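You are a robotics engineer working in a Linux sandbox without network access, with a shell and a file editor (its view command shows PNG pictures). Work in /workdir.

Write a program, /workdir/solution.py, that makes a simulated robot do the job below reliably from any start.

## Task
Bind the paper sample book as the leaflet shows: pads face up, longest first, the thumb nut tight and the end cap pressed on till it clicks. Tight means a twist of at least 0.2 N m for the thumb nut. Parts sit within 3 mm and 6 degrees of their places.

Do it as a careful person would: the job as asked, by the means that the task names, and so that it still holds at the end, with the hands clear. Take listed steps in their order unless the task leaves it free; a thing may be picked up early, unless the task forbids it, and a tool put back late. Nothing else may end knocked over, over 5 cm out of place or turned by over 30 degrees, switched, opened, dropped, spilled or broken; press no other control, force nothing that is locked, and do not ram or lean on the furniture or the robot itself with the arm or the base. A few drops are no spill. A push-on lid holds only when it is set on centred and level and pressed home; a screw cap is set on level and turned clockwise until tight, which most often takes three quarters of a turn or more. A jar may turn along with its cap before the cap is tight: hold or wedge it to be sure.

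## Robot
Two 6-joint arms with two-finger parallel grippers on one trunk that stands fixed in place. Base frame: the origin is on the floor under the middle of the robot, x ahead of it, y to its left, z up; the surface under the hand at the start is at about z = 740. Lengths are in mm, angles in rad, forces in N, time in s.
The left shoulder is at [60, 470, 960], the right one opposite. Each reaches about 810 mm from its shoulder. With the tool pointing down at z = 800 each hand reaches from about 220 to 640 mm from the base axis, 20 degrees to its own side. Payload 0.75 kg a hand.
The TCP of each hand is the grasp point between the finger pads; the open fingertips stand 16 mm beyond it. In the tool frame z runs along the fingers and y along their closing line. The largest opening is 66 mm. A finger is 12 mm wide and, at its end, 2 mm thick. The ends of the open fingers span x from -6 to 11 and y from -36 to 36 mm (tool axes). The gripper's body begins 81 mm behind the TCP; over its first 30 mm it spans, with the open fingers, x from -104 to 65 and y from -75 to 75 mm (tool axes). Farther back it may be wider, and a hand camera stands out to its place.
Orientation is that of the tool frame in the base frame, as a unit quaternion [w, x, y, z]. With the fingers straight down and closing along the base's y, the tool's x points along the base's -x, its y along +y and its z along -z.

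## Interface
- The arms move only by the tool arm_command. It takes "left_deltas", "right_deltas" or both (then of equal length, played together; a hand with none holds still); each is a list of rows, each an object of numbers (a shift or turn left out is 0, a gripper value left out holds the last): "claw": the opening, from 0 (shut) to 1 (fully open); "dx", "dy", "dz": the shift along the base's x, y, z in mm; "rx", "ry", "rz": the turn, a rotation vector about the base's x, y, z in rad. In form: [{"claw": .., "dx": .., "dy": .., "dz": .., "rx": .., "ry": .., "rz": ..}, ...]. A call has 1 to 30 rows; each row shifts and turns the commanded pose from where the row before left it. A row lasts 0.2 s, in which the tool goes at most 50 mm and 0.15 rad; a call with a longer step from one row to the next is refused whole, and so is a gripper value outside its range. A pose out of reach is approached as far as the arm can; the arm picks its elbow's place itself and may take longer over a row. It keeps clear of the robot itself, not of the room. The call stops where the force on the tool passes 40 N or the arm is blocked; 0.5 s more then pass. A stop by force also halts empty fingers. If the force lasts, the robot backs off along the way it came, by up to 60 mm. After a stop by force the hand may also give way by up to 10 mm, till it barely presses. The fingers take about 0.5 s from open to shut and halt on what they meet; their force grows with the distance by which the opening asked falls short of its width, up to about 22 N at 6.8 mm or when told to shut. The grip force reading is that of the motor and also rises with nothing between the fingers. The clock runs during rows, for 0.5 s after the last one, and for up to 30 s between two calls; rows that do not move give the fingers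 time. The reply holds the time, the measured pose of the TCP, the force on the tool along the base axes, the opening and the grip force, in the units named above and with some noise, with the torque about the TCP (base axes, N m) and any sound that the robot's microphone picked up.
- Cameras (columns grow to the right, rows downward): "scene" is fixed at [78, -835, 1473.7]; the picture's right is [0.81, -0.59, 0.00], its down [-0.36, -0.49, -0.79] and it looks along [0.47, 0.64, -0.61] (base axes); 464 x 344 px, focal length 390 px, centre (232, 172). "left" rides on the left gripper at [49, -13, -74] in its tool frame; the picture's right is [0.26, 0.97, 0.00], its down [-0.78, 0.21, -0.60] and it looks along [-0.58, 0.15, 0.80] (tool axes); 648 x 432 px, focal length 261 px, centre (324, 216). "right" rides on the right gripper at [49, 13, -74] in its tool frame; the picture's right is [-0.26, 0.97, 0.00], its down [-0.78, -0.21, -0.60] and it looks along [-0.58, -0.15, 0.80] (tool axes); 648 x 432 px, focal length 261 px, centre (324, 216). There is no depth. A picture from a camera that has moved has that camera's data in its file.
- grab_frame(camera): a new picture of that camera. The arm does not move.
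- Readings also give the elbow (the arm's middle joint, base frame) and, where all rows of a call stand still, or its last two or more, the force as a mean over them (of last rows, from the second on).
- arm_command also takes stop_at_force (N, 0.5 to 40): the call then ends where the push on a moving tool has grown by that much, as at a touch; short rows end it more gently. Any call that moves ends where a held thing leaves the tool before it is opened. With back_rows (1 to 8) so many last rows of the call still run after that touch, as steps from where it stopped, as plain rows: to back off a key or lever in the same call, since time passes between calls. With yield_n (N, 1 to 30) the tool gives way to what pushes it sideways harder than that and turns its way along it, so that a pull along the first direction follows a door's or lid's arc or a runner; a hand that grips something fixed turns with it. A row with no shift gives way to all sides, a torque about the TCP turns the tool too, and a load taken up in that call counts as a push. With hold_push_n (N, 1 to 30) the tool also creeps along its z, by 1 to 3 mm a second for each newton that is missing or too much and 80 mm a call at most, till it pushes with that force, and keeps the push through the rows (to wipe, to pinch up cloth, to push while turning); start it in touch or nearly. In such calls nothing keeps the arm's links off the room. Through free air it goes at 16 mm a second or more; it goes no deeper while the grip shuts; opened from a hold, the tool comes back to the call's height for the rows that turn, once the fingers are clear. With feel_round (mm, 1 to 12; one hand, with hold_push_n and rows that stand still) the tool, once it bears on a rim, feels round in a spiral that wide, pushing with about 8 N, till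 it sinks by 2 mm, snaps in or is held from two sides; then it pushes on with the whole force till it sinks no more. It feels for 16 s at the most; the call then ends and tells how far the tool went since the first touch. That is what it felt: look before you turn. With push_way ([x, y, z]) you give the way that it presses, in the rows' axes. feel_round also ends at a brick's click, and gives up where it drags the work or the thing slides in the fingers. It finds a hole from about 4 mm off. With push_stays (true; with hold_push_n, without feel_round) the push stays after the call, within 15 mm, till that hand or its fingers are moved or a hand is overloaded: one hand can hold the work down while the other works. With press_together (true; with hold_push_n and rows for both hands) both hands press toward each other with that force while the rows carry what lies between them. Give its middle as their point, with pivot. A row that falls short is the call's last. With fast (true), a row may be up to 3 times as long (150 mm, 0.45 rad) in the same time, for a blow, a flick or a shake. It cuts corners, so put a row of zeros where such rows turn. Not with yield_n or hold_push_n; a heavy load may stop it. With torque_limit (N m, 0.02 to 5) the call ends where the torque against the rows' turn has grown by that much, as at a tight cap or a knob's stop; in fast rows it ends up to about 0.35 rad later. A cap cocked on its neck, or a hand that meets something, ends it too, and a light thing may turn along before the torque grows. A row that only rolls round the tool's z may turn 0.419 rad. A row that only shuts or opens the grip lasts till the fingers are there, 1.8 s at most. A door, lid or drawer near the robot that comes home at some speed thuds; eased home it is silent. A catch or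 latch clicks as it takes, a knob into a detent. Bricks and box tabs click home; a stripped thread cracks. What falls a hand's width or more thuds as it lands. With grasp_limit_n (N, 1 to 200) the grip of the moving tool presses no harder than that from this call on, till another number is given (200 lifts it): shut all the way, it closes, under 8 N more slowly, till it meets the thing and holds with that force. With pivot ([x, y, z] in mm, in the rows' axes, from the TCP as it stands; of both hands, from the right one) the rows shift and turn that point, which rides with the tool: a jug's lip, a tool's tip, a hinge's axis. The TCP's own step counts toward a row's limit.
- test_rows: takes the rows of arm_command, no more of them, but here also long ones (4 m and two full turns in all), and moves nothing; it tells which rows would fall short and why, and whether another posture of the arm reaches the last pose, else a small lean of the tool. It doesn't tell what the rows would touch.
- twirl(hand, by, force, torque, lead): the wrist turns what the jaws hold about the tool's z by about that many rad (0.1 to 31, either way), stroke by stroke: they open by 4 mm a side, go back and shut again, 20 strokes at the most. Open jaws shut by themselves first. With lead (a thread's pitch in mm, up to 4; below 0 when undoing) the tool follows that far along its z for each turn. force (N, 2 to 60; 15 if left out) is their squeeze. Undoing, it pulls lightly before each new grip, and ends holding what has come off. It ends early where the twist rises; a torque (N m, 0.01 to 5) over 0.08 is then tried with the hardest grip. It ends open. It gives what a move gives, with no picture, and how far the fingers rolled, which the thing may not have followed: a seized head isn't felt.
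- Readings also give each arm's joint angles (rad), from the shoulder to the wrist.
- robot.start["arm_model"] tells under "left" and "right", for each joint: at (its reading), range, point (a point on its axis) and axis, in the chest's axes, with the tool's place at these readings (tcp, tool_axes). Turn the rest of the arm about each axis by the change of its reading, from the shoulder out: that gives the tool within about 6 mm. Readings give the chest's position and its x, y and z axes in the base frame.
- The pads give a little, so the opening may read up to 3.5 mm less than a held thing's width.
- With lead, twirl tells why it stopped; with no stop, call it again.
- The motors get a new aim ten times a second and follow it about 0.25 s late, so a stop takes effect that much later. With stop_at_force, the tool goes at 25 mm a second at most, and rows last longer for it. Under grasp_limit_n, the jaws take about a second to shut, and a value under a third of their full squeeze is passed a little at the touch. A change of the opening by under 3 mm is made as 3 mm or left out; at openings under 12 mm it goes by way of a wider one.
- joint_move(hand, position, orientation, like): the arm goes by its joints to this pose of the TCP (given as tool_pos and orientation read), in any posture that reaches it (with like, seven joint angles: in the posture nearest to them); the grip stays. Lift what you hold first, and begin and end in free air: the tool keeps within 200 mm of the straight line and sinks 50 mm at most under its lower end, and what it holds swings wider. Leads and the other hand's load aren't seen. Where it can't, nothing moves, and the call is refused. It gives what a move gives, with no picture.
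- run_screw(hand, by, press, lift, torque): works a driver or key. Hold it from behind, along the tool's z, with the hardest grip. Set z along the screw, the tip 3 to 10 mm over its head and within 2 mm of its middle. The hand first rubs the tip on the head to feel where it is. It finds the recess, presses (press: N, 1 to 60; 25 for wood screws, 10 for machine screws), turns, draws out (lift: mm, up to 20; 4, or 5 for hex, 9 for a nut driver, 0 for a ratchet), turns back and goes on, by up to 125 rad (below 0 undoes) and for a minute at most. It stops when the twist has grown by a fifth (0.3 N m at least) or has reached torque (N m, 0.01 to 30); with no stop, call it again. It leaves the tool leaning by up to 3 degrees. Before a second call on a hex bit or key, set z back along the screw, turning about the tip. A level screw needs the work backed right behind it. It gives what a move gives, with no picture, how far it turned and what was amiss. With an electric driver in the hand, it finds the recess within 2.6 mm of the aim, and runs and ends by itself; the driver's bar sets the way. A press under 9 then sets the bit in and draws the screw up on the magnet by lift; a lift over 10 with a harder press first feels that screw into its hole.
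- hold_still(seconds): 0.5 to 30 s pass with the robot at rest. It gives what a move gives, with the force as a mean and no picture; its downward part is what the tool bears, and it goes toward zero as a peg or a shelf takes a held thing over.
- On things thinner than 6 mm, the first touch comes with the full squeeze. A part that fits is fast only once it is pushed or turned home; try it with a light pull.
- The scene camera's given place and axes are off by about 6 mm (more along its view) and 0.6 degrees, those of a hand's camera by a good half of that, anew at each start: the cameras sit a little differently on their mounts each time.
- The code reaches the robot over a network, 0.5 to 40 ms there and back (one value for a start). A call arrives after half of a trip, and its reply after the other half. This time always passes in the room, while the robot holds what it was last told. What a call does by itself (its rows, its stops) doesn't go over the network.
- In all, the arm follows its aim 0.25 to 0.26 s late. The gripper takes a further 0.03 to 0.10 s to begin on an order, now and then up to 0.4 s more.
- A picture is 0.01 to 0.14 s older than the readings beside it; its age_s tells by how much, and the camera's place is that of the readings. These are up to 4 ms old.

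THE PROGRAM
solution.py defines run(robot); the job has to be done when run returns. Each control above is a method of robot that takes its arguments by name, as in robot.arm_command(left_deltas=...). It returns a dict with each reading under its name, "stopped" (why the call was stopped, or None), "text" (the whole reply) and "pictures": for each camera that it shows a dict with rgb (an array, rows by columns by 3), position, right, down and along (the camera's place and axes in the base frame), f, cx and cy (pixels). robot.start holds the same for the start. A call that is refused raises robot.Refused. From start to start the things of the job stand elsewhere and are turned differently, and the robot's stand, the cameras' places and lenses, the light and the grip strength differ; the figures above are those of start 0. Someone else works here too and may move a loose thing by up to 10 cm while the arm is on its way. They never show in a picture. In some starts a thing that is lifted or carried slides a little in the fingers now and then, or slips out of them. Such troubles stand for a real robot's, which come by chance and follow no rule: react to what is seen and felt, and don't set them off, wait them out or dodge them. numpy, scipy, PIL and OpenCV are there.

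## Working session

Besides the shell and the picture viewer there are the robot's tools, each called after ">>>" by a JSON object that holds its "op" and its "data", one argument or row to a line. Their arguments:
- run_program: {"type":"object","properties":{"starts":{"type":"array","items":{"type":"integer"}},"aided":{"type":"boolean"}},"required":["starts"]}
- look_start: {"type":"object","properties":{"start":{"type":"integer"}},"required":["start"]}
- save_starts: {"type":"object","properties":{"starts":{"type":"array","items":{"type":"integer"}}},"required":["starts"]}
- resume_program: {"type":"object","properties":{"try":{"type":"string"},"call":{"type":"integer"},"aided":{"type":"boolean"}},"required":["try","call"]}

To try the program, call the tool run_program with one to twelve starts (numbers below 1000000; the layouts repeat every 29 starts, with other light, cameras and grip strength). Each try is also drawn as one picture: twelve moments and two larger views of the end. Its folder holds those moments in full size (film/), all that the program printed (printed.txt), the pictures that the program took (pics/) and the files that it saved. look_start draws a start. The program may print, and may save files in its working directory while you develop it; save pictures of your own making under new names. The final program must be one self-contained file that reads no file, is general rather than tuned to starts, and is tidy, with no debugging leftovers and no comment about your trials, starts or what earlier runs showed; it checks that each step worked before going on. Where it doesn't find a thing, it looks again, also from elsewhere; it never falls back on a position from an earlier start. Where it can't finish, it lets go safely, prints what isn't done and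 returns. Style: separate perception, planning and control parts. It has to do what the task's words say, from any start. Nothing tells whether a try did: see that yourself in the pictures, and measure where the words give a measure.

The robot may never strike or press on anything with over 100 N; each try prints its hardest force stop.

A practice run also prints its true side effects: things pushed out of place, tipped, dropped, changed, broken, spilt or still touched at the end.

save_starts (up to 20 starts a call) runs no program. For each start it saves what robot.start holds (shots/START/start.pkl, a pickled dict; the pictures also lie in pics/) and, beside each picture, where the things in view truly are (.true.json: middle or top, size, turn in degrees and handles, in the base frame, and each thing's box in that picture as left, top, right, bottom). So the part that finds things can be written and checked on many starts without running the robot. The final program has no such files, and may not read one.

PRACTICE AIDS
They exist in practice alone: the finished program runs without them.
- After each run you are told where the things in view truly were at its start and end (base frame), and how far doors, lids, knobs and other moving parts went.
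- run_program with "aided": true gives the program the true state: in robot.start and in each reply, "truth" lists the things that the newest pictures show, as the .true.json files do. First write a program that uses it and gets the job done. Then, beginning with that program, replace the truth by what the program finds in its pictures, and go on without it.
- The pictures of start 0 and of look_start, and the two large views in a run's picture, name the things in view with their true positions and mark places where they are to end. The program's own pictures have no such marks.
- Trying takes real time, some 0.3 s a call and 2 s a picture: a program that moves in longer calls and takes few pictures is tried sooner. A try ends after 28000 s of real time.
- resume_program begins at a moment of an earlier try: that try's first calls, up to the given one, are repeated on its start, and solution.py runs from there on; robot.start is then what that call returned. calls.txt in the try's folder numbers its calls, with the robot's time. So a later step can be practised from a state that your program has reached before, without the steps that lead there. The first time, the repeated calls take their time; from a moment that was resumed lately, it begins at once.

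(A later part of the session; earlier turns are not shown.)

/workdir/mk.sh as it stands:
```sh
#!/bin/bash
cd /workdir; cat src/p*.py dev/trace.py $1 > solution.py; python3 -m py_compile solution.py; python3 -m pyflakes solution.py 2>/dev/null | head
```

```bash
cd /workdir && cat src/p30*.py
```

```text
# =============================================================================
# Perception: pictures of the hand cameras, and things fitted to their edges.
# =============================================================================

# Silhouette of a finger in the tool frame (y counts outward from the jaw's face):
# start, end, outward direction and number of samples of each straight piece.
FINGER_OUTLINE = [((7.65, 2.2, 15.8), (16.6, 21.0, -28.0), (1.0, 0.0, 0.0), 24),
                  ((6.5, 0.08, 15.5), (0.0, -0.07, 15.2), (0.0, -1.0, 0.2), 6),
                  ((-2.2, 0.08, 14.5), (-22.2, 5.65, -40.56), (-1.0, 0.0, 0.0), 24)]
FINGERTIP = np.array([2.5, 0.0, 15.5])
EDGE_NOISE = 0.7  # px, with room for errors that neighbouring samples share
OUTLINE, FOOT, CREASE, HOLE = range(4)


@dataclass
class Edges:
    """Samples of a thing's edges in its own frame."""
    points: np.ndarray
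    tangents: np.ndarray
    outward: np.ndarray
    kinds: np.ndarray
    solids: np.ndarray
    weights: np.ndarray

    @staticmethod
    def joined(pieces):
        def column(k, shape):
            return np.concatenate([np.broadcast_to(p[k], (len(p[0]),) + shape) for p in pieces])
        return Edges(*(column(k, (3,) if k < 3 else ()) for k in range(6)))

    @property
    def outline(self):
        return (self.kinds <= FOOT) & (self.solids == 0)

    def only(self, which):
        return Edges(*(column[which] for column in vars(self).values()))


def edges_of(thing, eye, focal):
    """The edges that a thing shows to an eye, which is given in the thing's frame."""
    pieces = []
    for k, solid in enumerate(thing.solids):
        top, bottom = solid.rim + solid.high[2] * UP, solid.rim + solid.low[2] * UP
        normals, tangents = solid.normals, np.cross(UP, solid.normals)
        facing = ((eye - top) * normals).sum(axis=1)
        side_pixels = (solid.high[2] - solid.low[2]) * facing * focal / ((eye - top) ** 2).sum(axis=1)
        far, near = facing <= 0, (facing > 0) & (k == 0)
        wide = (side_pixels > 3.5) & (solid.bevel == 0.0)
        top += solid.bevel * (unit(np.cross(tangents, eye - top)) - normals - UP)
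        pieces += [(top[far], tangents[far], normals[far], OUTLINE, k, solid.weights[far]),
                   (bottom[near], tangents[near], -UP, FOOT, k, 0.2 * solid.weights[near]),
                   (top[wide], tangents[wide], normals[wide], CREASE, k, 0.5 * solid.weights[wide])]
        if solid.round:
            heights = np.arange(solid.low[2] + 1.5, solid.high[2] - solid.bevel, 2.5)
            for sign in (1.0, -1.0):
                side = sign * unit(np.cross(UP, eye - solid.middle))
                flank = solid.middle * [1, 1, 0] + solid.high[1] * side + heights[:, None] * UP
                pieces.append((flank, UP, side, OUTLINE, k, min(1.0, 15.0 / len(flank))))
    ring = circle(16)
    for x in thing.holes:
        pieces.append((thing.bore * ring + [x, 0.0, thing.body.high[2]], np.cross(UP, ring), -ring, HOLE, 0, 1.0))
    edges = Edges.joined(pieces)
    if thing.labelled:
        edges = edges.only((edges.points[:, 0] < thing.body.high[0] - 1.0) | (edges.kinds != CREASE))
    return edges


def finger_edges(opening):
    pieces = []
    for mirror in (np.array([1.0, 1.0, 1.0]), np.array([1.0, -1.0, 1.0])):
        for start, end, outward, count in FINGER_OUTLINE:
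            points = np.linspace(start, end, count + 4)[2:-2] + [0.0, opening / 2, 0.0]
            pieces.append((points * mirror, unit(np.subtract(end, start)) * mirror, outward * mirror, OUTLINE, 0, 1.0))
    return Edges.joined(pieces)


class View:
    """What a hand camera at a given pose can see."""

    def __init__(self, shot, camera):
        self.camera = camera
        self.focal = shot["f"]
        self.centre = np.array([shot["cx"], shot["cy"]]) - 0.5
        self.clear = np.zeros(shot["rgb"].shape[:2], np.uint8)
        self.clear[4:-4, 4:-4] = 1

    @property
    def eye(self):
        return self.camera[:3, 3]

    def project(self, points):
        seen = carry(inverse(self.camera), points)
        return self.focal * seen[..., :2] / np.maximum(seen[..., 2:], 1.0) + self.centre

    def cast(self, pixels, z):
        """Where the pixels' rays meet the level z."""
        rays = np.c_[(pixels - self.centre) / self.focal, np.ones(len(pixels))] @ self.camera[:3, :3].T
        return self.eye + rays * ((z - self.eye[2]) / np.minimum(rays[:, 2:], -0.02))

    def mask_fingers(self, tool, opening):
        (tip, top, _, _), _, (corner, bottom, _, _) = FINGER_OUTLINE
        outline = np.array([np.add(top, 0.55 * np.subtract(top, tip)), tip, corner, bottom]) + [0.0, opening / 2, 0.0]
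        hidden = np.zeros_like(self.clear)
        for mirror in (1.0, -1.0):
            pixels = self.project(carry(tool, outline * [1.0, mirror, 1.0]))
            beyond = [pixels[-1] + [0, 500], pixels[0] + [0, 900]]
            cv2.fillPoly(hidden, [np.vstack([pixels, beyond]).round().astype(np.int32)], 1)
        self.clear &= 1 - cv2.dilate(hidden, np.ones((7, 7), np.uint8))

    def shows(self, points, others=()):
        """Which points are in the picture and not behind the fingers or other (thing, pose) pairs."""
        pixels = np.clip(self.project(points).round(), 0, np.array(self.clear.shape[::-1]) - 1).astype(int)
        shown = self.clear[pixels[:, 1], pixels[:, 0]] > 0
        for thing, T in others:
            own = inverse(T)
            for solid in thing.solids:
                shown &= ~solid.hides(carry(own, self.eye), carry(own, points))
        return shown

    def edges(self, thing, T, screens):
        """The edges of a thing at T that are in view, and their share of its outline."""
        edges = edges_of(thing, carry(inverse(T), self.eye), self.focal)
        shown = self.shows(carry(T, edges.points), screens(T))
        return edges.only(shown), shown[edges.outline].mean()

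    def normals(self, edges, T):
        """The edges' pixels, and the outward normals there."""
        at = self.project(carry(T, edges.points))
        across = unit(self.project(carry(T, edges.points + 0.2 * edges.tangents)) - at)[:, ::-1] * [1.0, -1.0]
        outward = self.project(carry(T, edges.points + 0.2 * edges.outward)) - at
        return at, across * np.sign((outward * across).sum(axis=1))[:, None]

    def sensitivity(self, points, normals, T):
        """How far edge points move along their normals in the picture as the pose T is nudged."""
        seen = carry(inverse(self.camera), points)
        depth = np.maximum(seen[:, 2:], 1.0)
        slopes = np.c_[normals, -(normals * seen[:, :2]).sum(axis=1, keepdims=True) / depth] * self.focal / depth
        slopes = slopes @ self.camera[:3, :3].T
        return np.c_[slopes, np.cross(points - T[:3, 3], slopes)]

    def doubt(self, thing, T, screens):
        """How poorly this view would place a level thing at T, or the stand's tall post's tip, in mm."""
        edges, share = self.edges(thing, T, screens)
        centre = T @ shift(z=TALL_POST * thing.is_stand)
        J = self.sensitivity(carry(T, edges.points), self.normals(edges, T)[1], centre)
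        weights = edges.weights * np.where(edges.solids > 0, 0.3, 1.0) / EDGE_NOISE ** 2
        prior = np.diag(np.array([10.0, 10.0, 2.0, 0.015, 0.015, 0.001 if thing.body.round else 0.1]) ** -2.0)
        spread = np.diag(np.linalg.inv(J.T @ (J * weights[:, None]) + prior))
        return np.sqrt(spread[:2].sum() + 0.1 * spread[2] + 30.0 ** 2 * spread[5]) + 0.5 * (1.0 - share) ** 2


class Picture(View):
    """A hand camera's picture, scaled so that the bare table reads 1 in each channel."""

    def __init__(self, shot, camera, white):
        super().__init__(shot, camera)
        self.image = cv2.GaussianBlur(shot["rgb"].astype(np.float32), (0, 0), 0.6) / white

    def balance(self):
        """Scales the picture by the table's colour in it, where enough of that shows; gives the factor."""
        pixels = np.argwhere(self.clear[::4, ::4])[:, ::-1] * 4
        spots = self.cast(pixels, TABLE)[:, :2]
        pixels = pixels[((spots > WORK_AREA[0] + 50) & (spots < WORK_AREA[1] - 130)).all(axis=1)]
        if self.eye[2] < TABLE + 260.0 or len(pixels) < 1500:
            return np.ones(3, np.float32)
        colours = self.image[pixels[:, 1], pixels[:, 0]]
        light = colours.mean(axis=1)
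        table = np.median(colours[light > 0.7 * np.percentile(light, 90)], axis=0)
        self.image /= table
        return table

    def colours(self, pixels):
        grid = pixels.reshape(len(pixels), -1, 2).astype(np.float32)
        found = cv2.remap(self.image, grid, None, cv2.INTER_LINEAR, borderMode=cv2.BORDER_REPLICATE)
        return found.reshape(pixels.shape[:-1] + (3,))

    def trace(self, edges, colours, T, reach):
        """Looks across each edge for a change of colour: normals, places along them, and which were found."""
        at, across = self.normals(edges, T)
        steps = np.arange(-reach - 2.5, reach + 2.51, 0.5)
        line = at[:, None] + steps[:, None] * across[:, None]
        along = across[:, ::-1] * [1.0, -1.0] * np.where(edges.kinds == HOLE, 0.3, 1.0)[:, None]
        profile = sum(self.colours(line + k * along[:, None]) for k in (-1, 0, 1)) / 3
        like = np.zeros(profile.shape[:2])
        for k, colour in enumerate(colours):
            like[edges.solids == k] = colour.likeness(profile[edges.solids == k])
        change = length(profile[:, 2:] - profile[:, :-2])
        before, peak, after = change[:, 2:-4], change[:, 3:-3], change[:, 4:-2]
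        inside, outside = like[:, :-8], like[:, 8:] * (edges.kinds <= FOOT)[:, None]
        steps = steps[4:-4]
        merit = (np.minimum(peak, 0.15) * ((peak >= before) & (peak > after)) * (0.05 + inside) * (1.0 - 0.7 * outside)
                 * np.exp(-0.5 * (steps / reach) ** 2))
        best = np.arange(len(at)), merit.argmax(axis=1)
        bend = np.minimum((before - 2 * peak + after)[best], -1e-6)
        offsets = steps[best[1]] + np.clip(0.25 * (before - after)[best] / bend, -0.25, 0.25)
        return across, (at * across).sum(axis=1) + offsets, (merit[best] > 0.004) & (peak[best] > 0.02)

    def align(self, edges_at, colours, guess, spread, reaches):
        """Moves a pose, which the guess gives within the spread, till its edges lie on the picture's."""
        T, prior = guess, np.diag(1.0 / np.square(spread))
        for reach in reaches:
            edges = edges_at(T)
            if len(edges.points) < 8:
                return None
            normals, places, found = self.trace(edges, colours, T, reach)
            for scale in np.maximum(0.35, reach * np.array([0.4, 0.25, 0.15, 0.1])):
                points = carry(T, edges.points)
                misses = places - (self.project(points) * normals).sum(axis=1)
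                J = self.sensitivity(points, normals, T)
                weights = found * edges.weights / (1.0 + (misses / scale) ** 2) / max(EDGE_NOISE, 2 * scale) ** 2
                information = J.T @ (J * weights[:, None])
                pull = J.T @ (weights * misses)
                step = np.linalg.solve(information + prior, pull - prior @ difference(T, guess))
                T = nudged(T, step)
        matched = found & (np.abs(misses) < np.where(edges.kinds == FOOT, 1.8, 0.9))
        return Sighting(T, information, pull - information @ step, edges, matched)

    def fit(self, thing, guess, spread, screens):
        """Fits a thing near a guess of its pose; screens gives what may hide it at a pose."""
        slack = 1.5 * min(12.0, max(spread[:3])) + 0.4 * max(spread[3:]) * thing.size[0] * (not thing.body.round)
        reach = np.clip(slack * self.focal / length(guess[:3, 3] - self.eye), 3.0, 18.0)
        reaches = [r for r in (reach, reach / 2, reach / 4) if r >= 3.0] + [2.0, 2.0]
        colours = [solid.colour for solid in thing.solids]
        sighting = self.align(lambda T: self.edges(thing, T, screens)[0], colours, guess, spread, reaches)
        return sighting and self.judge(thing, sighting, screens)

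    def judge(self, thing, sighting, screens):
        """Rates a fit by its outline, its colour, and its holes or posts."""
        body, edges, T = thing.body, sighting.edges, sighting.pose
        others = screens(T)
        face = carry(T, thing.face())
        face = face[np.all([self.shows(face + 2.5 * way, others) for way in circle(4)], axis=0)]
        if edges.outline.sum() < 8 or len(face) < 3 * (not thing.is_stand):
            return None
        fill = body.colour.likeness(self.colours(self.project(face))).mean() if len(face) > 2 else 1.0
        rim = edges.points[edges.outline]
        around = carry(T, rim + 5.0 * unit((rim - body.middle) / thing.size * [1, 1, 0.3]))
        sighting.spill = body.colour.likeness(self.colours(self.project(around))).mean()
        sighting.share = self.edges(thing, T, screens)[1]
        sighting.score = sighting.matched[edges.outline].mean() * min(1.0, fill / 0.8)
        marks = [sighting.matched[edges.solids > 0].mean()] if (edges.solids > 0).sum() >= 10 else []
        for x in thing.holes:
            spots = carry(T, np.vstack([1.5 * circle(4), 7.0 * circle(8)]) + [x, 0.0, body.high[2]])
            if self.shows(spots[:4], others).all():
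                colours = np.log(self.colours(self.project(spots)) + 0.03)
                marks.append(min(1.0, np.median(length(colours[:4] - np.median(colours[4:], axis=0))) / 0.6))
        plain = not (thing.holes or thing.is_stand)
        sighting.marks = (sighting.score * (1.0 - sighting.spill)) ** 3 if plain else min(marks, default=0.0)
        return sighting

    def guesses(self, thing, body, purity):
        """Rough poses for a thing, from the patches that have the colour of one of its solids."""
        size = body.high - body.low
        z = (TABLE if body.round or thing.is_stand else (TABLE + REST) / 2) - thing.body.low[2]
        mask = ((body.colour.likeness(cv2.blur(self.image, (3, 3))) > purity) & self.clear).astype(np.uint8)
        mask = cv2.morphologyEx(mask, cv2.MORPH_OPEN, np.ones((3, 3), np.uint8))
        for contour in cv2.findContours(mask, cv2.RETR_EXTERNAL, cv2.CHAIN_APPROX_NONE)[0]:
            spots = self.cast(contour[:, 0], z + body.low[2] + 0.7 * size[2])[:, :2].astype(np.float32)
            centre, sides, angle = cv2.minAreaRect(spots)
            filled = cv2.contourArea(cv2.convexHull(spots)) / size[:2].prod()
            if not (0.22 < filled < 2.5 and (WORK_AREA[0] < centre).all() and (centre < WORK_AREA[1]).all()):
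                continue
            for quarter in range(1 if body.round else 4):
                slack = size[:2] - (sides[::-1] if quarter % 2 else sides)
                if (slack < -10.0 - 0.25 * size[:2] - body.round * size[2]).any():
                    continue
                middle = level(*centre, z, np.radians(angle) + quarter * np.pi / 2)
                for dx, dy in product(*([0.0] if gap < 12.0 else [-gap / 2, gap / 2] for gap in slack)):
                    yield middle @ shift(dx - body.middle[0], dy)

    def search(self, thing, screens, share):
        """The best sure sighting of a thing, with that share of it in view, anywhere in the picture."""
        spread = [14.0, 14.0, 20.0] + [0.2 if thing is PLATE else 0.05] * 2 + [0.08]
        for purity, body in product((0.5, 0.9), thing.solids[:1] + thing.solids[3:]):
            sure = []
            for guess in self.guesses(thing, body, purity):
                if self.edges(thing, guess, screens)[1] > share - 0.15:
                    sighting = self.fit(thing, guess, spread, screens)
                    if sighting and sighting.sure and sighting.share > share and abs(sighting.pose[2, 3] - guess[2, 3]) < 45.0:
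                        sure.append(sighting)
            if sure:
                return max(sure, key=lambda sighting: sighting.merit)
        return None

    def rails(self):
        """Points on the wooden rests in the picture."""
        wood = cv2.erode(((WOOD.likeness(cv2.blur(self.image, (3, 3))) > 0.5) & self.clear).astype(np.uint8), None)
        spots = self.cast(np.argwhere(wood[::2, ::2])[:, ::-1] * 2, REST - 1.0)
        return np.unique(np.round(spots / 3.0) * 3.0, axis=0) * [1, 1, 0] + REST * UP

    def fit_fingers(self, tool, opening):
        edges = finger_edges(opening)
        return self.align(lambda T: edges.only(self.shows(carry(T, edges.points))), [BLACK], tool,
                          [3.0] * 3 + [0.006] * 3, (45, 30, 15, 8, 4, 2, 2))


@dataclass
class Sighting:
    pose: np.ndarray
    information: np.ndarray  # what the edges alone tell about the pose
    pull: np.ndarray  # which way they would move it still
    edges: Edges
    matched: np.ndarray
    share: float = 0.0  # of its outline that is in view
    score: float = 0.0  # for its outline and its colour
    spill: float = 0.0  # how much of its colour there is outside it
    marks: float = 0.0  # for its holes or posts

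    @property
    def merit(self):
        return self.score * (0.3 + 0.7 * self.marks) * (1.0 - self.spill)

    @property
    def fair(self):
        """Good enough for a thing that was expected there."""
        return self.score > 0.55 and self.share > 0.12

    @property
    def sure(self):
        return self.score * (1.0 - self.spill) > 0.55 and self.share > 0.3 and self.marks > 0.45


class Floor:
    """A map of where the table has been seen bare."""

    CELL = 4.0

    def __init__(self):
        xs, ys = (np.arange(a - 60.0, b, self.CELL) for a, b in WORK_AREA.T)
        self.cells = np.stack(np.broadcast_arrays(xs[:, None], ys[None], TABLE), axis=-1)
        self.bare = np.zeros(self.cells.shape[:2], np.uint8)
        self.seen_from = np.full(self.bare.shape, 620.0)

    def note(self, picture):
        distance = length(self.cells - picture.eye)
        better = picture.shows(self.cells.reshape(-1, 3)).reshape(distance.shape) & (distance < self.seen_from)
        self.bare[better] = BARE.likeness(picture.colours(picture.project(self.cells)))[better] > 0.4
        self.seen_from[better] = distance[better]

    def index(self, points):
        cell = ((points[..., :2] - self.cells[0, 0, :2]) / self.CELL).round().astype(int)
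        return tuple(np.clip(cell[..., k], 0, self.bare.shape[k] - 1) for k in (0, 1))

    def room(self, points, obstacles):
        """Distance from each point to the nearest place that is not bare or holds an obstacle."""
        free = cv2.medianBlur(self.bare, 3)
        free[self.index(obstacles)] = 0
        return self.CELL * cv2.distanceTransform(free, cv2.DIST_L2, 5)[self.index(points)]
```

```bash
cd /workdir && cat src/p40*.py src/p45*.py
```

```text
class World:
    """Where the things are and how the arms truly stand: one Kalman filter, fed with sightings.

    Each arm has the errors of Chain.corrected; the last six change as the arm moves about.
    """

    ARM_SPREAD = np.array([0.02, 0.03, 0.03, 0.05, 0.03, 0.07] + [4.0] * 3 + [0.012, 0.012, 0.0] + [2.0] * 2
                          + [0.4] * 3 + [0.002] * 3 + [0.45] * 3 + [0.003] * 3)
    UNKNOWN = np.array([60.0] * 3 + [0.6] * 3)
    MODEL_ERROR = np.array([0.1] * 3 + [0.0015] * 3)

    def __init__(self, chains):
        self.nominal = chains
        self.errors = {hand: np.zeros(26) for hand in chains}
        self.mounts = {}
        self.postures = {}
        self.poses = {}
        self.slots = {hand: np.arange(26) + 26 * k for k, hand in enumerate(chains)}
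        self.slots.update({thing: np.arange(6) + 26 * len(chains) + 6 * k for k, thing in enumerate(THINGS)})
        self.P = np.diag(np.r_[np.tile(self.ARM_SPREAD, len(chains)), np.tile(self.UNKNOWN, len(THINGS))] ** 2)

    def chain(self, hand):
        return self.nominal[hand].corrected(self.errors[hand])

    def camera(self, hand):
        return self.chain(hand).tool(self.postures[hand]) @ self.mounts[hand]

    def moved(self, hand, q):
        """The arm looks from a new posture: what was learned about the last spot fades."""
        keep = np.exp(-length(q - self.postures.get(hand, q)) / 0.8 - 0.03)
        self.postures[hand] = q
        local = self.slots[hand][20:]
        self.errors[hand][20:] *= keep
        self.P[local] *= keep
        self.P[:, local] *= keep
        self.P[local, local] += (1.0 - keep ** 2) * self.ARM_SPREAD[20:] ** 2

    def put(self, thing, T, spread):
        """Starts anew with a thing at about this pose."""
        slot = self.slots[thing]
        self.poses[thing] = T
        self.P[slot], self.P[:, slot] = 0.0, 0.0
        self.P[slot, slot] = np.square(spread)

    def loosen(self, thing, spread):
        slot = self.slots[thing]
        self.P[slot, slot] += np.square(spread)

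    def forget(self, thing):
        self.poses.pop(thing, None)

    def dependence(self, hand, thing, T):
        """How the pose in which a thing appears to the camera depends on the filter's state."""
        q = self.postures[hand]
        held = inverse(self.chain(hand).tool(q)) @ T
        H = np.zeros((6, len(self.P)))
        H[:, self.slots[thing]] = np.eye(6)
        for column, step in zip(self.slots[hand], np.eye(26) * 1e-4):
            H[:, column] = -1e4 * difference(self.nominal[hand].corrected(self.errors[hand] + step).tool(q) @ held, T)
        return H

    def spread(self, hand, thing):
        H = self.dependence(hand, thing, self.poses[thing])
        return np.sqrt(np.diag(H @ self.P @ H.T))

    def correct(self, H, surprise, R, gate=np.inf):
        """A Kalman step, unless the surprise is beyond the gate."""
        S = H @ self.P @ H.T + R
        if surprise @ np.linalg.solve(S, surprise) > gate:
            return False
        gain = np.linalg.solve(S, H @ self.P).T
        step = gain @ surprise
        self.P -= gain @ H @ self.P
        self.P = (self.P + self.P.T) / 2
        for hand in self.errors:
            self.errors[hand] += step[self.slots[hand]]
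        for thing in self.poses:
            self.poses[thing] = nudged(self.poses[thing], step[self.slots[thing]])
        return True

    def observe(self, hand, thing, sighting):
        """Takes in a sighting; where it contradicts what was known, the thing has moved."""
        noise = np.linalg.inv(sighting.information + np.diag(self.UNKNOWN ** -2.0))
        R = noise + np.diag(self.MODEL_ERROR ** 2)
        H = self.dependence(hand, thing, sighting.pose)
        seen = sighting.pose
        if thing in self.poses and (thing.body.round or thing is PLATE):
            self.poses[thing] = thing.twin(self.poses[thing], seen)
        if thing not in self.poses or not self.correct(
                H, difference(seen, self.poses[thing]) + noise @ sighting.pull, R, 45.0):
            local = self.slots[hand][20:]
            self.P[local, local] += (thing in self.poses) * (2.0 * self.ARM_SPREAD[20:]) ** 2
            self.put(thing, seen, self.UNKNOWN)
            self.correct(H, noise @ sighting.pull, R)
        for known in self.poses:
            self.settle(known)

    def settle(self, thing):
        """A thing that may well lie level on the table or on a rest does so, and the stand always."""
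        slot, rows = self.slots[thing], np.eye(len(self.P))
        gate = np.inf if thing is STAND else 14.0
        if self.P[slot[3], slot[3]] > 0.002 ** 2:
            tilt = np.cross(self.poses[thing][:3, 2], UP)
            tilt *= slope(self.poses[thing]) / max(length(tilt), 1e-9)
            if not self.correct(rows[slot[3:5]], tilt[:2], np.eye(2) * 0.001 ** 2, gate):
                return
        z, variance = self.poses[thing][2, 3], self.P[slot[2], slot[2]]
        if variance > 0.2 ** 2 and (variance < 2.5 ** 2 or thing is STAND):
            floor = TABLE + BASE if thing is STAND else REST if z > (TABLE + REST) / 2 else TABLE
            self.correct(rows[slot[2:3]], np.array([floor - z]), np.eye(1) * 0.15 ** 2, gate)


class Eyes:
    """Takes pictures and keeps the world up to date: loose things, held parts and bound ones."""

    def __init__(self, robot, world, arms):
        self.robot, self.world, self.arms = robot, world, arms
        self.bound = {}  # part: its pose on the stand
        self.floor = Floor()
        self.shots, self.whites, self.read_mounts = {}, {}, {}
        for hand, arm in arms.items():
            shot = self.shots[hand] = robot.start["pictures"][hand]
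            self.read_mounts[hand] = inverse(arm.nominal.tool(arm.q)) @ self.read_camera(shot)
            white = np.percentile(shot["rgb"][:150], 70, axis=(0, 1)).astype(np.float32)
            picture = Picture(shot, self.read_camera(shot), white)
            self.whites[hand] = [white * picture.balance()]
            world.mounts[hand] = inverse(picture.fit_fingers(arm.tool(), arm.opening).pose) @ picture.camera

    @staticmethod
    def read_camera(shot):
        return from_axes([shot["right"], shot["down"], shot["along"]], shot["position"])

    def places(self):
        """All known (thing, pose) pairs."""
        poses = dict(self.world.poses)
        if STAND in poses:
            poses.update({part: poses[STAND] @ T for part, T in self.bound.items()})
        poses.update({arm.held: arm.tool() @ arm.grip for arm in self.arms.values() if arm.held})
        return list(poses.items())

    def look_of(self, thing):
        slabs = [part for part in self.bound if part in SLABS]
        return loaded_stand(slabs[-1]) if thing is STAND and slabs else thing

    def screens(self, thing, arm, tool=None):
        """Gives, for a pose of the thing, the things that may hide it from this arm's camera."""
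        fixed = [(arm.held, (arm.tool() if tool is None else tool) @ arm.grip)] if arm.held not in (None, thing) else []
        if thing is STAND:
            return lambda T: fixed + [(part, T @ seat) for part, seat in self.bound.items()]
        fixed += [(other, T) for other, T in self.places() if other is not thing and (other is STAND or other in self.bound)]
        return lambda T: fixed

    def view(self, arm):
        view = View(self.shots[arm.hand], arm.tool() @ self.world.mounts[arm.hand])
        view.mask_fingers(arm.tool(), arm.opening)
        return view

    def picture(self, arm):
        hand = arm.hand
        shot = self.robot.grab_frame(camera=hand)["pictures"][hand]
        arm.q = arm.angles_at(self.read_camera(shot) @ inverse(self.read_mounts[hand]), arm.q, 0.01)
        self.world.moved(hand, arm.q)
        white = np.median(self.whites[hand], axis=0)
        picture = Picture(shot, self.world.camera(hand), white)
        picture.mask_fingers(arm.tool(), arm.opening)
        if not arm.held:
            self.whites[hand].append(white * picture.balance())
        return picture

    def locate(self, arm, picture, thing, strict=False):
        """Looks for a loose thing, first where it was and then, if it should show there, in the whole picture."""
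        world, look, screens, sighting = self.world, self.look_of(thing), self.screens(thing, arm), None
        if thing in world.poses:
            if picture.shows(carry(world.poses[thing], thing.body.rim)).mean() < (0.6 if strict else 0.1):
                return False
            spread = world.spread(arm.hand, thing) + np.array([2.0] * 3 + [0.01] * 3)
            sighting = picture.fit(look, world.poses[thing], np.minimum(spread, [12.0] * 3 + [0.15] * 3), screens)
        if not (sighting and (sighting.sure or sighting.score > 0.85)):
            elsewhere = picture.search(look, screens, 0.8 if strict and look is thing else 0.3)
            sighting = max(filter(None, [sighting, elsewhere]), key=lambda s: s.merit, default=None)
        if not (sighting and (sighting.sure if strict else sighting.fair)):
            return False
        world.observe(arm.hand, thing, sighting)
        picture.camera = world.camera(arm.hand)
        return True

    def measure_grip(self, arm, picture):
        """Finds how the held part sits in the fingers."""
        part, tool = arm.held, arm.tool()
        turning = 0.02 if part.body.round else 0.06
        sightings = []
        for pitch in (0.0, 0.2, -0.2, 0.45):
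            pivot = tool @ shift(*FINGERTIP)
            guess = pivot @ spin(1, pitch) @ inverse(pivot) @ tool @ arm.grip
            sighting = picture.fit(part, guess, [2.5] * 3 + [turning] * 3, self.screens(part, arm))
            if sighting and sighting.fair:
                sightings.append(sighting)
                if sighting.score > 0.8:
                    break
        if sightings:
            arm.grip = inverse(tool) @ max(sightings, key=lambda s: s.score).pose
        return bool(sightings)
```

```bash
cd /workdir && cat src/p50*.py
```

```text
# =============================================================================
# Planning: grasps, clearance, routes for the parts, and places to look from.
# =============================================================================

FULL_OPENING = 66.0
DOWN = pose(np.diag([-1.0, 1.0, -1.0]))  # fingers straight down, the camera toward -x
TIP_CORNERS = np.array([[7.7, 0.0, 15.8], [-2.5, 0.0, 15.0]])
HAND_BODY = np.array([[-104.0, -75.0, -220.0], [65.0, 75.0, -81.0]])
CAMERA_BODY = np.array([[45.0, -40.0, -81.0], [72.0, 40.0, -68.0]])
HOVER = 45.0


@dataclass
class Grasp:
    tool: np.ndarray  # in the part's frame, as the fingers come down
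    held: np.ndarray  # the same, once they have shut and the part has turned flat against them
    width: float
    opening: float
    cost: float
    binding: bool  # whether the part can go on the posts in this grasp


def grasps_for(part):
    """Edge grasps: the tool leans about its closing line, away from the camera's side if positive."""
    body, (long, wide, thick) = part.body, part.size
    if body.round:
        holds = [(0.0, turn, wide, True) for turn in np.arange(24) * np.pi / 12]
    else:
        spots = [3.0, POST_PITCH / 2] + ([] if part is PLATE else [body.middle[0], body.high[0] - 14.0])
        holds = [(x, turn, wide, x in spots[:2]) for x in spots for turn in (0.0, np.pi)]
        holds += [(body.middle[0], turn, long, False) for turn in (-np.pi / 2, np.pi / 2) if long < 60.0]
    twists = [0.0] if body.round else [0.0, -0.17, 0.17]
    floor = 1.5 if body.round else 0.3
    grasps = []
    for (x, turn, width, binding), lean, twist in product(holds, np.arange(-0.8, 0.7, 0.2).round(1), twists):
        span = (width + 10.0 * abs(np.sin(twist))) / np.cos(twist)
        if span > FULL_OPENING - 5.0:
            continue
        aslant = spin(1, lean) @ DOWN @ shift(0.0 if body.round else -FINGERTIP[0])
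        back = (floor - thick / 2 - carry(aslant, TIP_CORNERS)[:, 2].min()) / np.cos(lean)
        held, tool = (shift(x, 0.0, thick / 2) @ spin(2, turn + extra) @ aslant @ shift(z=-back) for extra in (0, twist))
        cost = 2.0 * (lean - 0.2 * (not body.round)) ** 2 + 8.0 * abs(twist) + abs(x - body.middle[0]) / 60.0
        binding &= twist == 0.0 and (lean == 0.0 if body.round else abs(lean) < 0.5)
        grasps.append(Grasp(tool, held, width, min(FULL_OPENING, span + 18.0), cost, binding))
    return grasps


def strain(chain, tools):
    """How near tool poses come to the arm's limits and singularities; infinite beyond them."""
    q, spare = chain.solve(tools)
    room = np.minimum(q - chain.limits[:, 0], chain.limits[:, 1] - q)
    room[..., 4] = np.minimum(room[..., 4], q[..., 4] - 0.2)
    cost = np.exp(-np.maximum(room, 0.0) / 0.15).sum(axis=-1) + np.exp(-np.maximum(spare, 0.0) / 30.0) + 0.2 * q[..., 3] ** 2
    return np.where((room.min(axis=-1) > 0.025) & (spare > 3.0) & (np.abs(q[..., 3]) < 2.0), cost, np.inf)


def clearance(tools, opening, points, shut=None, load=None):
    """Least distance from the hand at these poses to the points, the table and the leaflet at its back.

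    The fingers count from their opening to shut; load is a held part and its pose in the tool frame.
    """
    tools = tools.reshape(-1, 4, 4)
    corners = np.array(list(product(*HAND_BODY.T)) + list(product(*CAMERA_BODY.T)))
    if load:
        corners = np.vstack([corners, carry(load[1], np.array(list(product(*zip(load[0].body.low, load[0].body.high)))))])
    corners = corners @ tools[:, :3, :3].transpose(0, 2, 1) + tools[:, None, :3, 3]
    height = corners[..., 2] - TABLE
    least = np.minimum(height, 0.8 * (735.0 + 0.7 * height - corners[..., 0])).min(axis=1)
    if len(points) == 0:
        return least

    def outside(box, spots):
        return np.maximum(box[0] - spots, spots - box[1]).max(axis=-1)

    seen = (points.astype(np.float32) - tools[:, None, :3, 3]) @ tools[:, :3, :3]
    x, y, back = seen[..., 0], np.abs(seen[..., 1]), FINGERTIP[2] - seen[..., 2]
    inner = np.reshape(opening if shut is None else shut, (-1, 1)) / 2
    outer = np.reshape(opening, (-1, 1)) / 2 + 3.0
    fingers = np.max([-back, -3.0 - 0.36 * back - x, x - 8.0 - 0.2 * back, inner - y, y - outer - 0.43 * back], axis=0)
    gaps = [fingers, outside(HAND_BODY, seen), outside(CAMERA_BODY, seen)]
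    if load:
        gaps.append(load[0].body.outside(carry(inverse(load[1]), seen)))
    return np.minimum(least, np.min(gaps, axis=(0, 2)))


def backed(tools, distance):
    return tools @ shift(z=-distance)


def sight(target, turn, lean, distance, angle=0.3):
    """A tool pose whose camera has the target at a distance, and at an angle from the fingers' direction."""
    ahead = np.array([49.0 - distance * np.sin(angle), 0.0, -75.0 + distance * np.cos(angle)])
    return shift(*target) @ spin(2, turn) @ spin(1, lean) @ DOWN @ shift(*-ahead)


def release_height(part):
    """A part is let go just over its seat, but never so low that the tall post could meet the hand."""
    return max(SEATS[part] + 1.5, 8.0)


@dataclass
class Route:
    hand: str
    grasp: Grasp
    cost: float
    spot: np.ndarray = None  # where the part is put down on its way; None if it goes to the posts


class Planner:
    def __init__(self, world, eyes):
        self.world, self.eyes = world, eyes
        self.grasps = {part: grasps_for(part) for part in PARTS + [POST]}

    def obstacles(self, without=(), near=None, within=260.0):
        places = [(thing, T) for thing, T in self.eyes.places() if thing not in without]
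        points = np.vstack([carry(T, solid.skin()) for thing, T in places for solid in thing.solids] + [np.zeros((0, 3))])
        return points if near is None else points[length(points[:, :2] - near[:2]) < within]

    def pick_costs(self, hand, part, T, rails=np.zeros((0, 3)), touch=True):
        """What each of a part's grasps costs a hand where the part lies at T."""
        chain, grasps = self.world.chain(hand), self.grasps[part]
        tools = T @ np.array([grasp.tool for grasp in grasps])
        costs = strain(chain, tools) + 0.3 * strain(chain, backed(tools, HOVER)) + [grasp.cost for grasp in grasps]
        fit = np.flatnonzero(np.isfinite(costs))
        if len(fit) and touch:
            openings, widths = np.array([[grasps[k].opening, grasps[k].width] for k in fit]).T
            rails = rails[rails[:, 2] > carry(T, part.body.rim)[:, 2].min() + 3.0]
            room = clearance(tools[fit], openings, np.vstack([self.obstacles([part], T[:3, 3]), rails]), widths)
            costs[fit] += np.where(room > 1.0, 4.0 * np.exp(-np.maximum(room, 0.0) / 4.0), 20.0 - 2.0 * room)
            costs[fit[room < -4.0]] = np.inf
        return costs

    def bind_costs(self, hand, part, stand):
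        """What it costs a hand to bring a part down the posts in each of its grasps."""
        chain, grasps = self.world.chain(hand), self.grasps[part]
        held = np.array([grasp.held for grasp in grasps])
        costs = np.where([grasp.binding for grasp in grasps], 0.0, np.inf)
        for height in (release_height(part), TALL_POST + 25.0):
            if part.body.round:
                costs += strain(chain, self.upright(hand, carry(stand, height * UP) + held[0, 2, 3] * UP, 0.0))
            else:
                costs += strain(chain, stand @ shift(z=height) @ held)
        if not part.body.round:
            costs += 1.5 * (held[:, 0, 0] > 0)  # the tall post is best seen on the camera's side
            costs += (held @ np.r_[FINGERTIP, 1.0])[:, 0] / 8.0  # a touch on the post tilts a part that is held far from it
        return costs

    def upright(self, hand, point, roll):
        """The tool straight down at a point, with its last joint at the given angle."""
        T = shift(*point) @ DOWN
        return T @ spin(2, roll - self.world.chain(hand).solve(T)[0][5])

    def can_bind(self, hand, stand):
        return all(np.isfinite(self.bind_costs(hand, part, stand)).any() for part in (SLABS[0], PLATE, NUT))

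    def route(self, part, hands, rails=np.zeros((0, 3)), favoured=None):
        """The cheapest way for one of the hands to take a part to the posts, or else to a handier spot."""
        stand, T = self.world.poses[STAND], self.world.poses[part]
        binds = {hand: self.bind_costs(hand, part, stand) for hand in self.world.nominal}
        bonus = [2.0 * (grasp is favoured) for grasp in self.grasps[part]]
        picks = {hand: self.pick_costs(hand, part, T, rails) - bonus for hand in hands}
        routes = []
        for hand in hands:
            costs = picks[hand] + binds[hand]
            routes.append(Route(hand, self.grasps[part][costs.argmin()], costs.min()))
        if min(route.cost for route in routes) > 12.0:
            spots, spot_costs = self.spots(part, binds)
            for hand in hands:
                for k in np.argsort(picks[hand])[:6]:
                    if np.isfinite(picks[hand][k]) and len(spots):
                        costs = spot_costs + strain(self.world.chain(hand), spots @ self.grasps[part][k].held)
                        costs += length(spots[:, :2, 3] - T[:2, 3]) / 500.0
                        routes.append(Route(hand, self.grasps[part][k], 8.0 + picks[hand][k] + costs.min(),
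                                            spots[costs.argmin()]))
        best = min(routes, key=lambda route: route.cost)
        return best if np.isfinite(best.cost) else None

    def spots(self, part, binds):
        """Free places on the table from which a hand can bind the part, and their costs."""
        body = part.body
        yaws = np.arange(12) * np.pi / 6
        spots = np.array([level(x, y, TABLE, yaw) for x in np.arange(260.0, 520.0, 24.0)
                          for y in np.arange(-480.0, 481.0, 24.0) for yaw in yaws]) @ shift(-body.middle[0])
        outline = body.skin()[::3] @ spots[:, :3, :3].transpose(0, 2, 1) + spots[:, None, :3, 3]
        room = self.eyes.floor.room(outline, self.obstacles([part])).min(axis=1)
        spots, room = spots[room > 22.0], room[room > 22.0]
        costs = np.full(len(spots), np.inf)
        for hand, bind in binds.items():
            for k in np.argsort(bind)[:1 if body.round else 4]:
                grasp = self.grasps[part][k]
                costs = np.minimum(costs, bind[k] + grasp.cost + strain(self.world.chain(hand), spots @ grasp.tool))
        costs += 4.0 * np.exp(-(room - 22.0) / 15.0)
        costs += 3.0 * np.exp(-(length(spots[:, :2, 3] - self.world.poses[STAND][:2, 3]) - 60.0) / 30.0)
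        return spots[np.isfinite(costs)], costs[np.isfinite(costs)]

    def pull(self, part):
        """For a part out of reach: a hand, its pose with the tips on the part's top, and the shift to make."""
        T = self.world.poses[part]
        top = carry(T, part.body.middle + part.size[2] / 2 * UP)
        hand = min(self.world.nominal, key=lambda h: length(top - self.world.nominal[h].base[:3, 3]))
        chain = self.world.chain(hand)
        toward = unit((chain.base[:3, 3] - top) * [1, 1, 0])
        across = unit(T[:3, 1] * [1, 1, 0]) * np.sign(T[:3, 1] @ toward)
        way = across if part.labelled and across @ toward > 0.5 else toward
        far = next((d for d in np.arange(10.0, 110.0, 10.0)
                    if self.pick_costs(hand, part, shift(*d * way) @ T).min() < 6.0), 110.0)
        tools = np.array([shift(*top) @ spin(2, np.arctan2(-toward[1], -toward[0])) @ spin(1, lean) @ DOWN
                          @ shift(*-TIP_CORNERS[0]) for lean in np.arange(-0.3, -0.91, -0.05)])
        costs = strain(chain, tools) + strain(chain, shift(z=25.0) @ tools) + np.arange(len(tools)) * 0.1
        return (hand, tools[costs.argmin()], (far + 8.0) * way) if np.isfinite(costs.min()) else None

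    def drag(self):
        """For a stand out of reach: a hand, its grasp on a post, the shift to make, and where the stand ends."""
        stand = self.world.poses[STAND]
        loose = self.obstacles([STAND, *self.eyes.bound], stand[:3, 3], 400.0)
        outline = STAND.body.rim[::4]
        options = []
        for x, way in product((0.0, POST_PITCH), circle(24)):
            T, cost = stand, 0.0
            for step in range(1, 26):
                tail = carry(T, np.array([x + 120.0, 0.0, 0.0]))
                post = carry(stand, np.array([x, 0.0, 0.0])) + 8.0 * step * way
                T = level(*post, np.arctan2(*(tail - post)[1::-1])) @ shift(-x)
                spots = carry(T, outline)
                swept = spots[STAND.body.outside(carry(inverse(stand), spots)) > 12.0]
                cost += 0.1 + 0.03 * (self.eyes.floor.room(swept, loose) < 3.0).sum()
                if min(length(T[:2, 3] - chain.base[:2, 3]) for chain in self.world.nominal.values()) < 572.0:
                    options.append((cost + abs(wrap(heading(T) - heading(stand))), x, 8.0 * step * way, T))
                    break
        stack = max([20.0] + [T[2, 3] + part.size[2] + 3.0 for part, T in self.eyes.bound.items()])
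        for _, x, step, T in sorted(options, key=lambda option: option[0])[:20]:
            if x > 0.0 and stack > SHORT_POST - 15.0:
                continue
            post, choices = stand @ shift(x, 0.0, stack), []
            for hand in self.world.nominal:
                costs = self.pick_costs(hand, POST, post) + self.pick_costs(hand, POST, shift(*step) @ post, touch=False)
                choices.append((costs.min(), hand, self.grasps[POST][costs.argmin()]))
            cost, hand, grasp = min(choices, key=lambda choice: choice[0])
            if cost < 20.0:
                return hand, post @ grasp.tool, step, T
        return None

    def lifted(self, arm):
        """The tool pose that has a part just taken up in free air, off the posts if it hung on them."""
        tool, stand = arm.tool(), self.world.poses[STAND]
        posts = carry(inverse(tool @ arm.grip) @ stand, np.array([[0.0, 0.0, 0.0], [POST_PITCH, 0.0, 0.0]]))
        posts[:, 2] = 0.0
        if arm.held.body.outside(posts).min() < 0.0:
            return shift(z=stand[2, 3] + TALL_POST + 20.0 - (tool @ arm.grip)[2, 3]) @ tool
        for inward in (0.0, 6.0, 12.0):
            lifted = shift(*inward * unit(arm.chain.base[:2, 3] - tool[:2, 3]), 35.0) @ tool
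            if np.isfinite(strain(arm.chain, lifted)):
                break
        return lifted

    def path(self, arm, goal):
        """Postures by which an arm gets to a goal posture without touching anything."""
        chain, points = arm.chain, self.obstacles([arm.held])
        load = arm.held and (arm.held, arm.grip)

        def room(a, b):
            count = int(np.abs(b - a).max() / 0.07) + 2
            tools = np.array([chain.tool(q) for q in np.linspace(a, b, count)])
            return clearance(tools, arm.opening, points, load=load).min()

        def raised(q, z):
            T = chain.tool(q)
            if T[2, 3] > z - 10.0:
                return q
            T[2, 3] = z
            T[:2, 3] += unit(chain.base[:2, 3] - T[:2, 3]) * max(0.0, 20.0 - chain.solve(T)[1])
            up = chain.solve(T)[0]
            return up if np.abs(up - q)[[3, 5]].max() < 0.8 else np.r_[up[:3], q[3:]]

        wanted = min(25.0, room(arm.q, arm.q) - 3.0, room(goal, goal) - 3.0)
        for z in (0.0, 840.0, 890.0, 930.0, 970.0, 1020.0):
            first, last = raised(arm.q, z), raised(goal, z)
            for way in ([first, goal], [last, goal], [first, last, goal]):
                way = [b for a, b in zip([arm.q] + way, way) if a is not b]
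                if all(room(a, b) >= wanted for a, b in zip([arm.q] + way, way)):
                    return way
        return way

    def views(self, arm, thing, near, tools=None, wide=False):
        """Tool poses from which a hand sees a thing well, the best and nearest to the pose near first."""
        chain, T = arm.chain, self.world.poses[thing]
        if tools is None:
            target = carry(T, np.array([14.0, 0.0, 50.0]) if thing is STAND else thing.body.middle)
            if near is not None and length(near[:2, 3] - target[:2]) < 90.0:
                target[:2] = (target[:2] + near[:2, 3]) / 2
            tools = np.array([sight(target, turn, lean, distance) for turn in np.arange(12) * np.pi / 6
                              for lean in (0.3, 0.0, -0.3) for distance in ((260.0, 330.0) if wide else (150.0, 200.0, 280.0))])
            tools = tools if near is None or wide else np.vstack([[backed(near, HOVER)], tools])
        q = arm.q if near is None else chain.solve(near)[0]
        costs = 0.1 * strain(chain, tools) + 0.1 * length((chain.solve(tools)[0] - q) * [2, 2, 2, 1, 1, 1])
        load = arm.held and (arm.held, arm.grip)
        points = self.obstacles([arm.held], T[:3, 3], 400.0)
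        view, rated = self.eyes.view(arm), []
        for k in np.argsort(costs)[:30]:
            if np.isfinite(costs[k]) and clearance(tools[k], arm.opening, points, load=load)[0] > 14.0:
                view.camera = tools[k] @ self.world.mounts[arm.hand]
                rated.append((costs[k] + view.doubt(self.eyes.look_of(thing), T, self.eyes.screens(thing, arm, tools[k])), k))
        return [tools[k] for _, k in sorted(rated)]

    def sweep(self, shifted=0.0):
        """Hands and tool poses from which the whole table is seen, strip by strip."""
        rows = (300.0, 400.0, 500.0, 600.0, 700.0)
        for hand, y, xs in (("left", 230.0, rows), ("right", -110.0, rows[::-1]), ("right", -460.0, rows)):
            for x in xs:
                target = np.array([x + shifted, y + shifted, TABLE])
                tools = np.array([sight(target, shifted / 150.0, lean, 410.0, 0.2) for lean in np.arange(0.2, -0.7, -0.1)])
                costs = strain(self.world.chain(hand), tools) + 0.15 * np.arange(len(tools))
                if np.isfinite(costs.min()):
                    yield hand, tools[costs.argmin()]
```

```bash
cd /workdir && ./mk.sh && ls runs && cat dev/ed.py dev/replay.py && ls start0/pics
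```

```text
002_start1
004_start0
005_start0
006_start0
006_start5
007_start0
007_start5
007_start7
007_start9
008_start0
008_start11
008_start12
008_start5
008_start7
008_start9
009_start5
010_start0
011_start0
012_start17
013_start17
014_start17
def sub(path,*pairs):
    p='/workdir/'+path;s=open(p).read()
    for a,b in zip(pairs[::2],pairs[1::2]):
        assert s.count(a)==1,(path,s.count(a),a[:70])
        s=s.replace(a,b)
    open(p,'w').write(s)
def between(path,a,b,new):
    p='/workdir/'+path;s=open(p).read();assert s.count(a)==1,(s.count(a),a);i=s.index(a);j=s.index(b,i+len(a)) if b else len(s);open(p,'w').write(s[:i]+new+s[j:])
"""replay a logged run through the current sources; hooks may be added by the importer"""
from lib import *
import lib,os
class Done(BaseException): pass
class Fake:
    class Refused(Exception): pass
    def __init__(s,run,stop=10**9):
        s.L=pickle.load(open(f'/workdir/runs/{run}/log.pkl','rb'));s.i=0;s.start=s.L[0][2];s.stop=stop
    def __getattr__(s,name):
        def call(**kw):
            s.i+=1
            if s.i>=len(s.L) or s.i>s.stop: raise Done
            n,k,r,_=s.L[s.i]
            if n!=name: print('diverged at',s.i,name,n);raise Done
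            if isinstance(r,str): raise s.Refused(r)
            return r
        return call
def replay(run,stop=10**9,onpic=None):
    R=Fake(run,stop);B=Binder(R)
    if onpic:
        f=B.eyes.picture
        def g(arm,*a,**k):
            p=f(arm,*a,**k);onpic(R.i,B,arm,p);return p
        B.eyes.picture=g
    try: B.work()
    except (Done,Stuck): pass
    return B
000_left.json
000_left.png
000_right.json
000_right.png
000_scene.json
000_scene.png
```

>>> {"op": "run_program", "data": {
  "starts": [17],
  "aided": true
}}

```text
start 17: the program ran to its end; ended at 600 s after 549 calls; force stops 0; side effects: none; picture: runs/015_start17/film.png
truly, at the start (base frame, mm): sample book stand middle [572.0, -164.0, 797.0], turned -6.0 degrees; white sample pad middle [502.0, 45.0, 755.0], turned -84.0 degrees; pink sample pad middle [672.0, -395.0, 755.0], turned -94.0 degrees; yellow sample pad middle [502.0, -395.0, 755.0], turned -88.0 degrees; blue sample pad middle [586.0, 50.0, 755.0], turned -89.0 degrees; green sample pad middle [417.0, 40.0, 755.0], turned -84.0 degrees; orange sample pad middle [587.0, -395.0, 755.0], turned -94.0 degrees; purple sample pad middle [411.0, 212.0, 755.0], turned -88.0 degrees; cream sample pad middle [571.0, -551.0, 755.0], turned -89.0 degrees; red sample pad middle [581.0, 212.0, 755.0], turned -87.0 degrees; cover board middle [496.0, 212.0, 754.0], turned -87.0 degrees; clamp plate middle [329.0, -308.0, 743.0], turned 178.0 degrees; thumb nut middle [445.0, -121.0, 747.0], turned 174.0 degrees; end cap middle [367.0, -443.0, 748.0], turned -78.0 degrees; slat rest middle [502.0, 45.0, 746.0], turned -87.0 degrees; slat rest middle [496.0, 212.0, 746.0], turned -90.0 degrees
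truly, at the end (base frame, mm): sample book stand middle [572.0, -164.0, 797.0], turned -6.0 degrees; white sample pad middle [571.0, -165.0, 757.0], turned -6.0 degrees; pink sample pad middle [566.0, -164.0, 764.0], turned -6.0 degrees; yellow sample pad middle [560.0, -162.0, 771.0], turned -6.0 degrees; blue sample pad middle [555.0, -163.0, 778.0], turned -6.0 degrees; green sample pad middle [549.0, -162.0, 785.0], turned -6.0 degrees; orange sample pad middle [544.0, -161.0, 792.0], turned -5.0 degrees; purple sample pad middle [538.0, -162.0, 799.0], turned -6.0 degrees; cream sample pad middle [533.0, -160.0, 806.0], turned -6.0 degrees; red sample pad middle [528.0, -160.0, 813.0], turned -5.0 degrees; cover board middle [522.0, -160.0, 819.0], turned -6.0 degrees; clamp plate middle [329.0, -308.0, 743.0], turned 178.0 degrees; thumb nut middle [445.0, -121.0, 747.0], turned 174.0 degrees; end cap middle [367.0, -443.0, 748.0], turned -78.0 degrees; green quoin middle [555.0, 690.0, 750.0], turned -95.0 degrees; slat rest middle [587.0, -395.0, 746.0], turned -90.0 degrees
Not done: the cover board is nowhere to be seen
cpu 57
```

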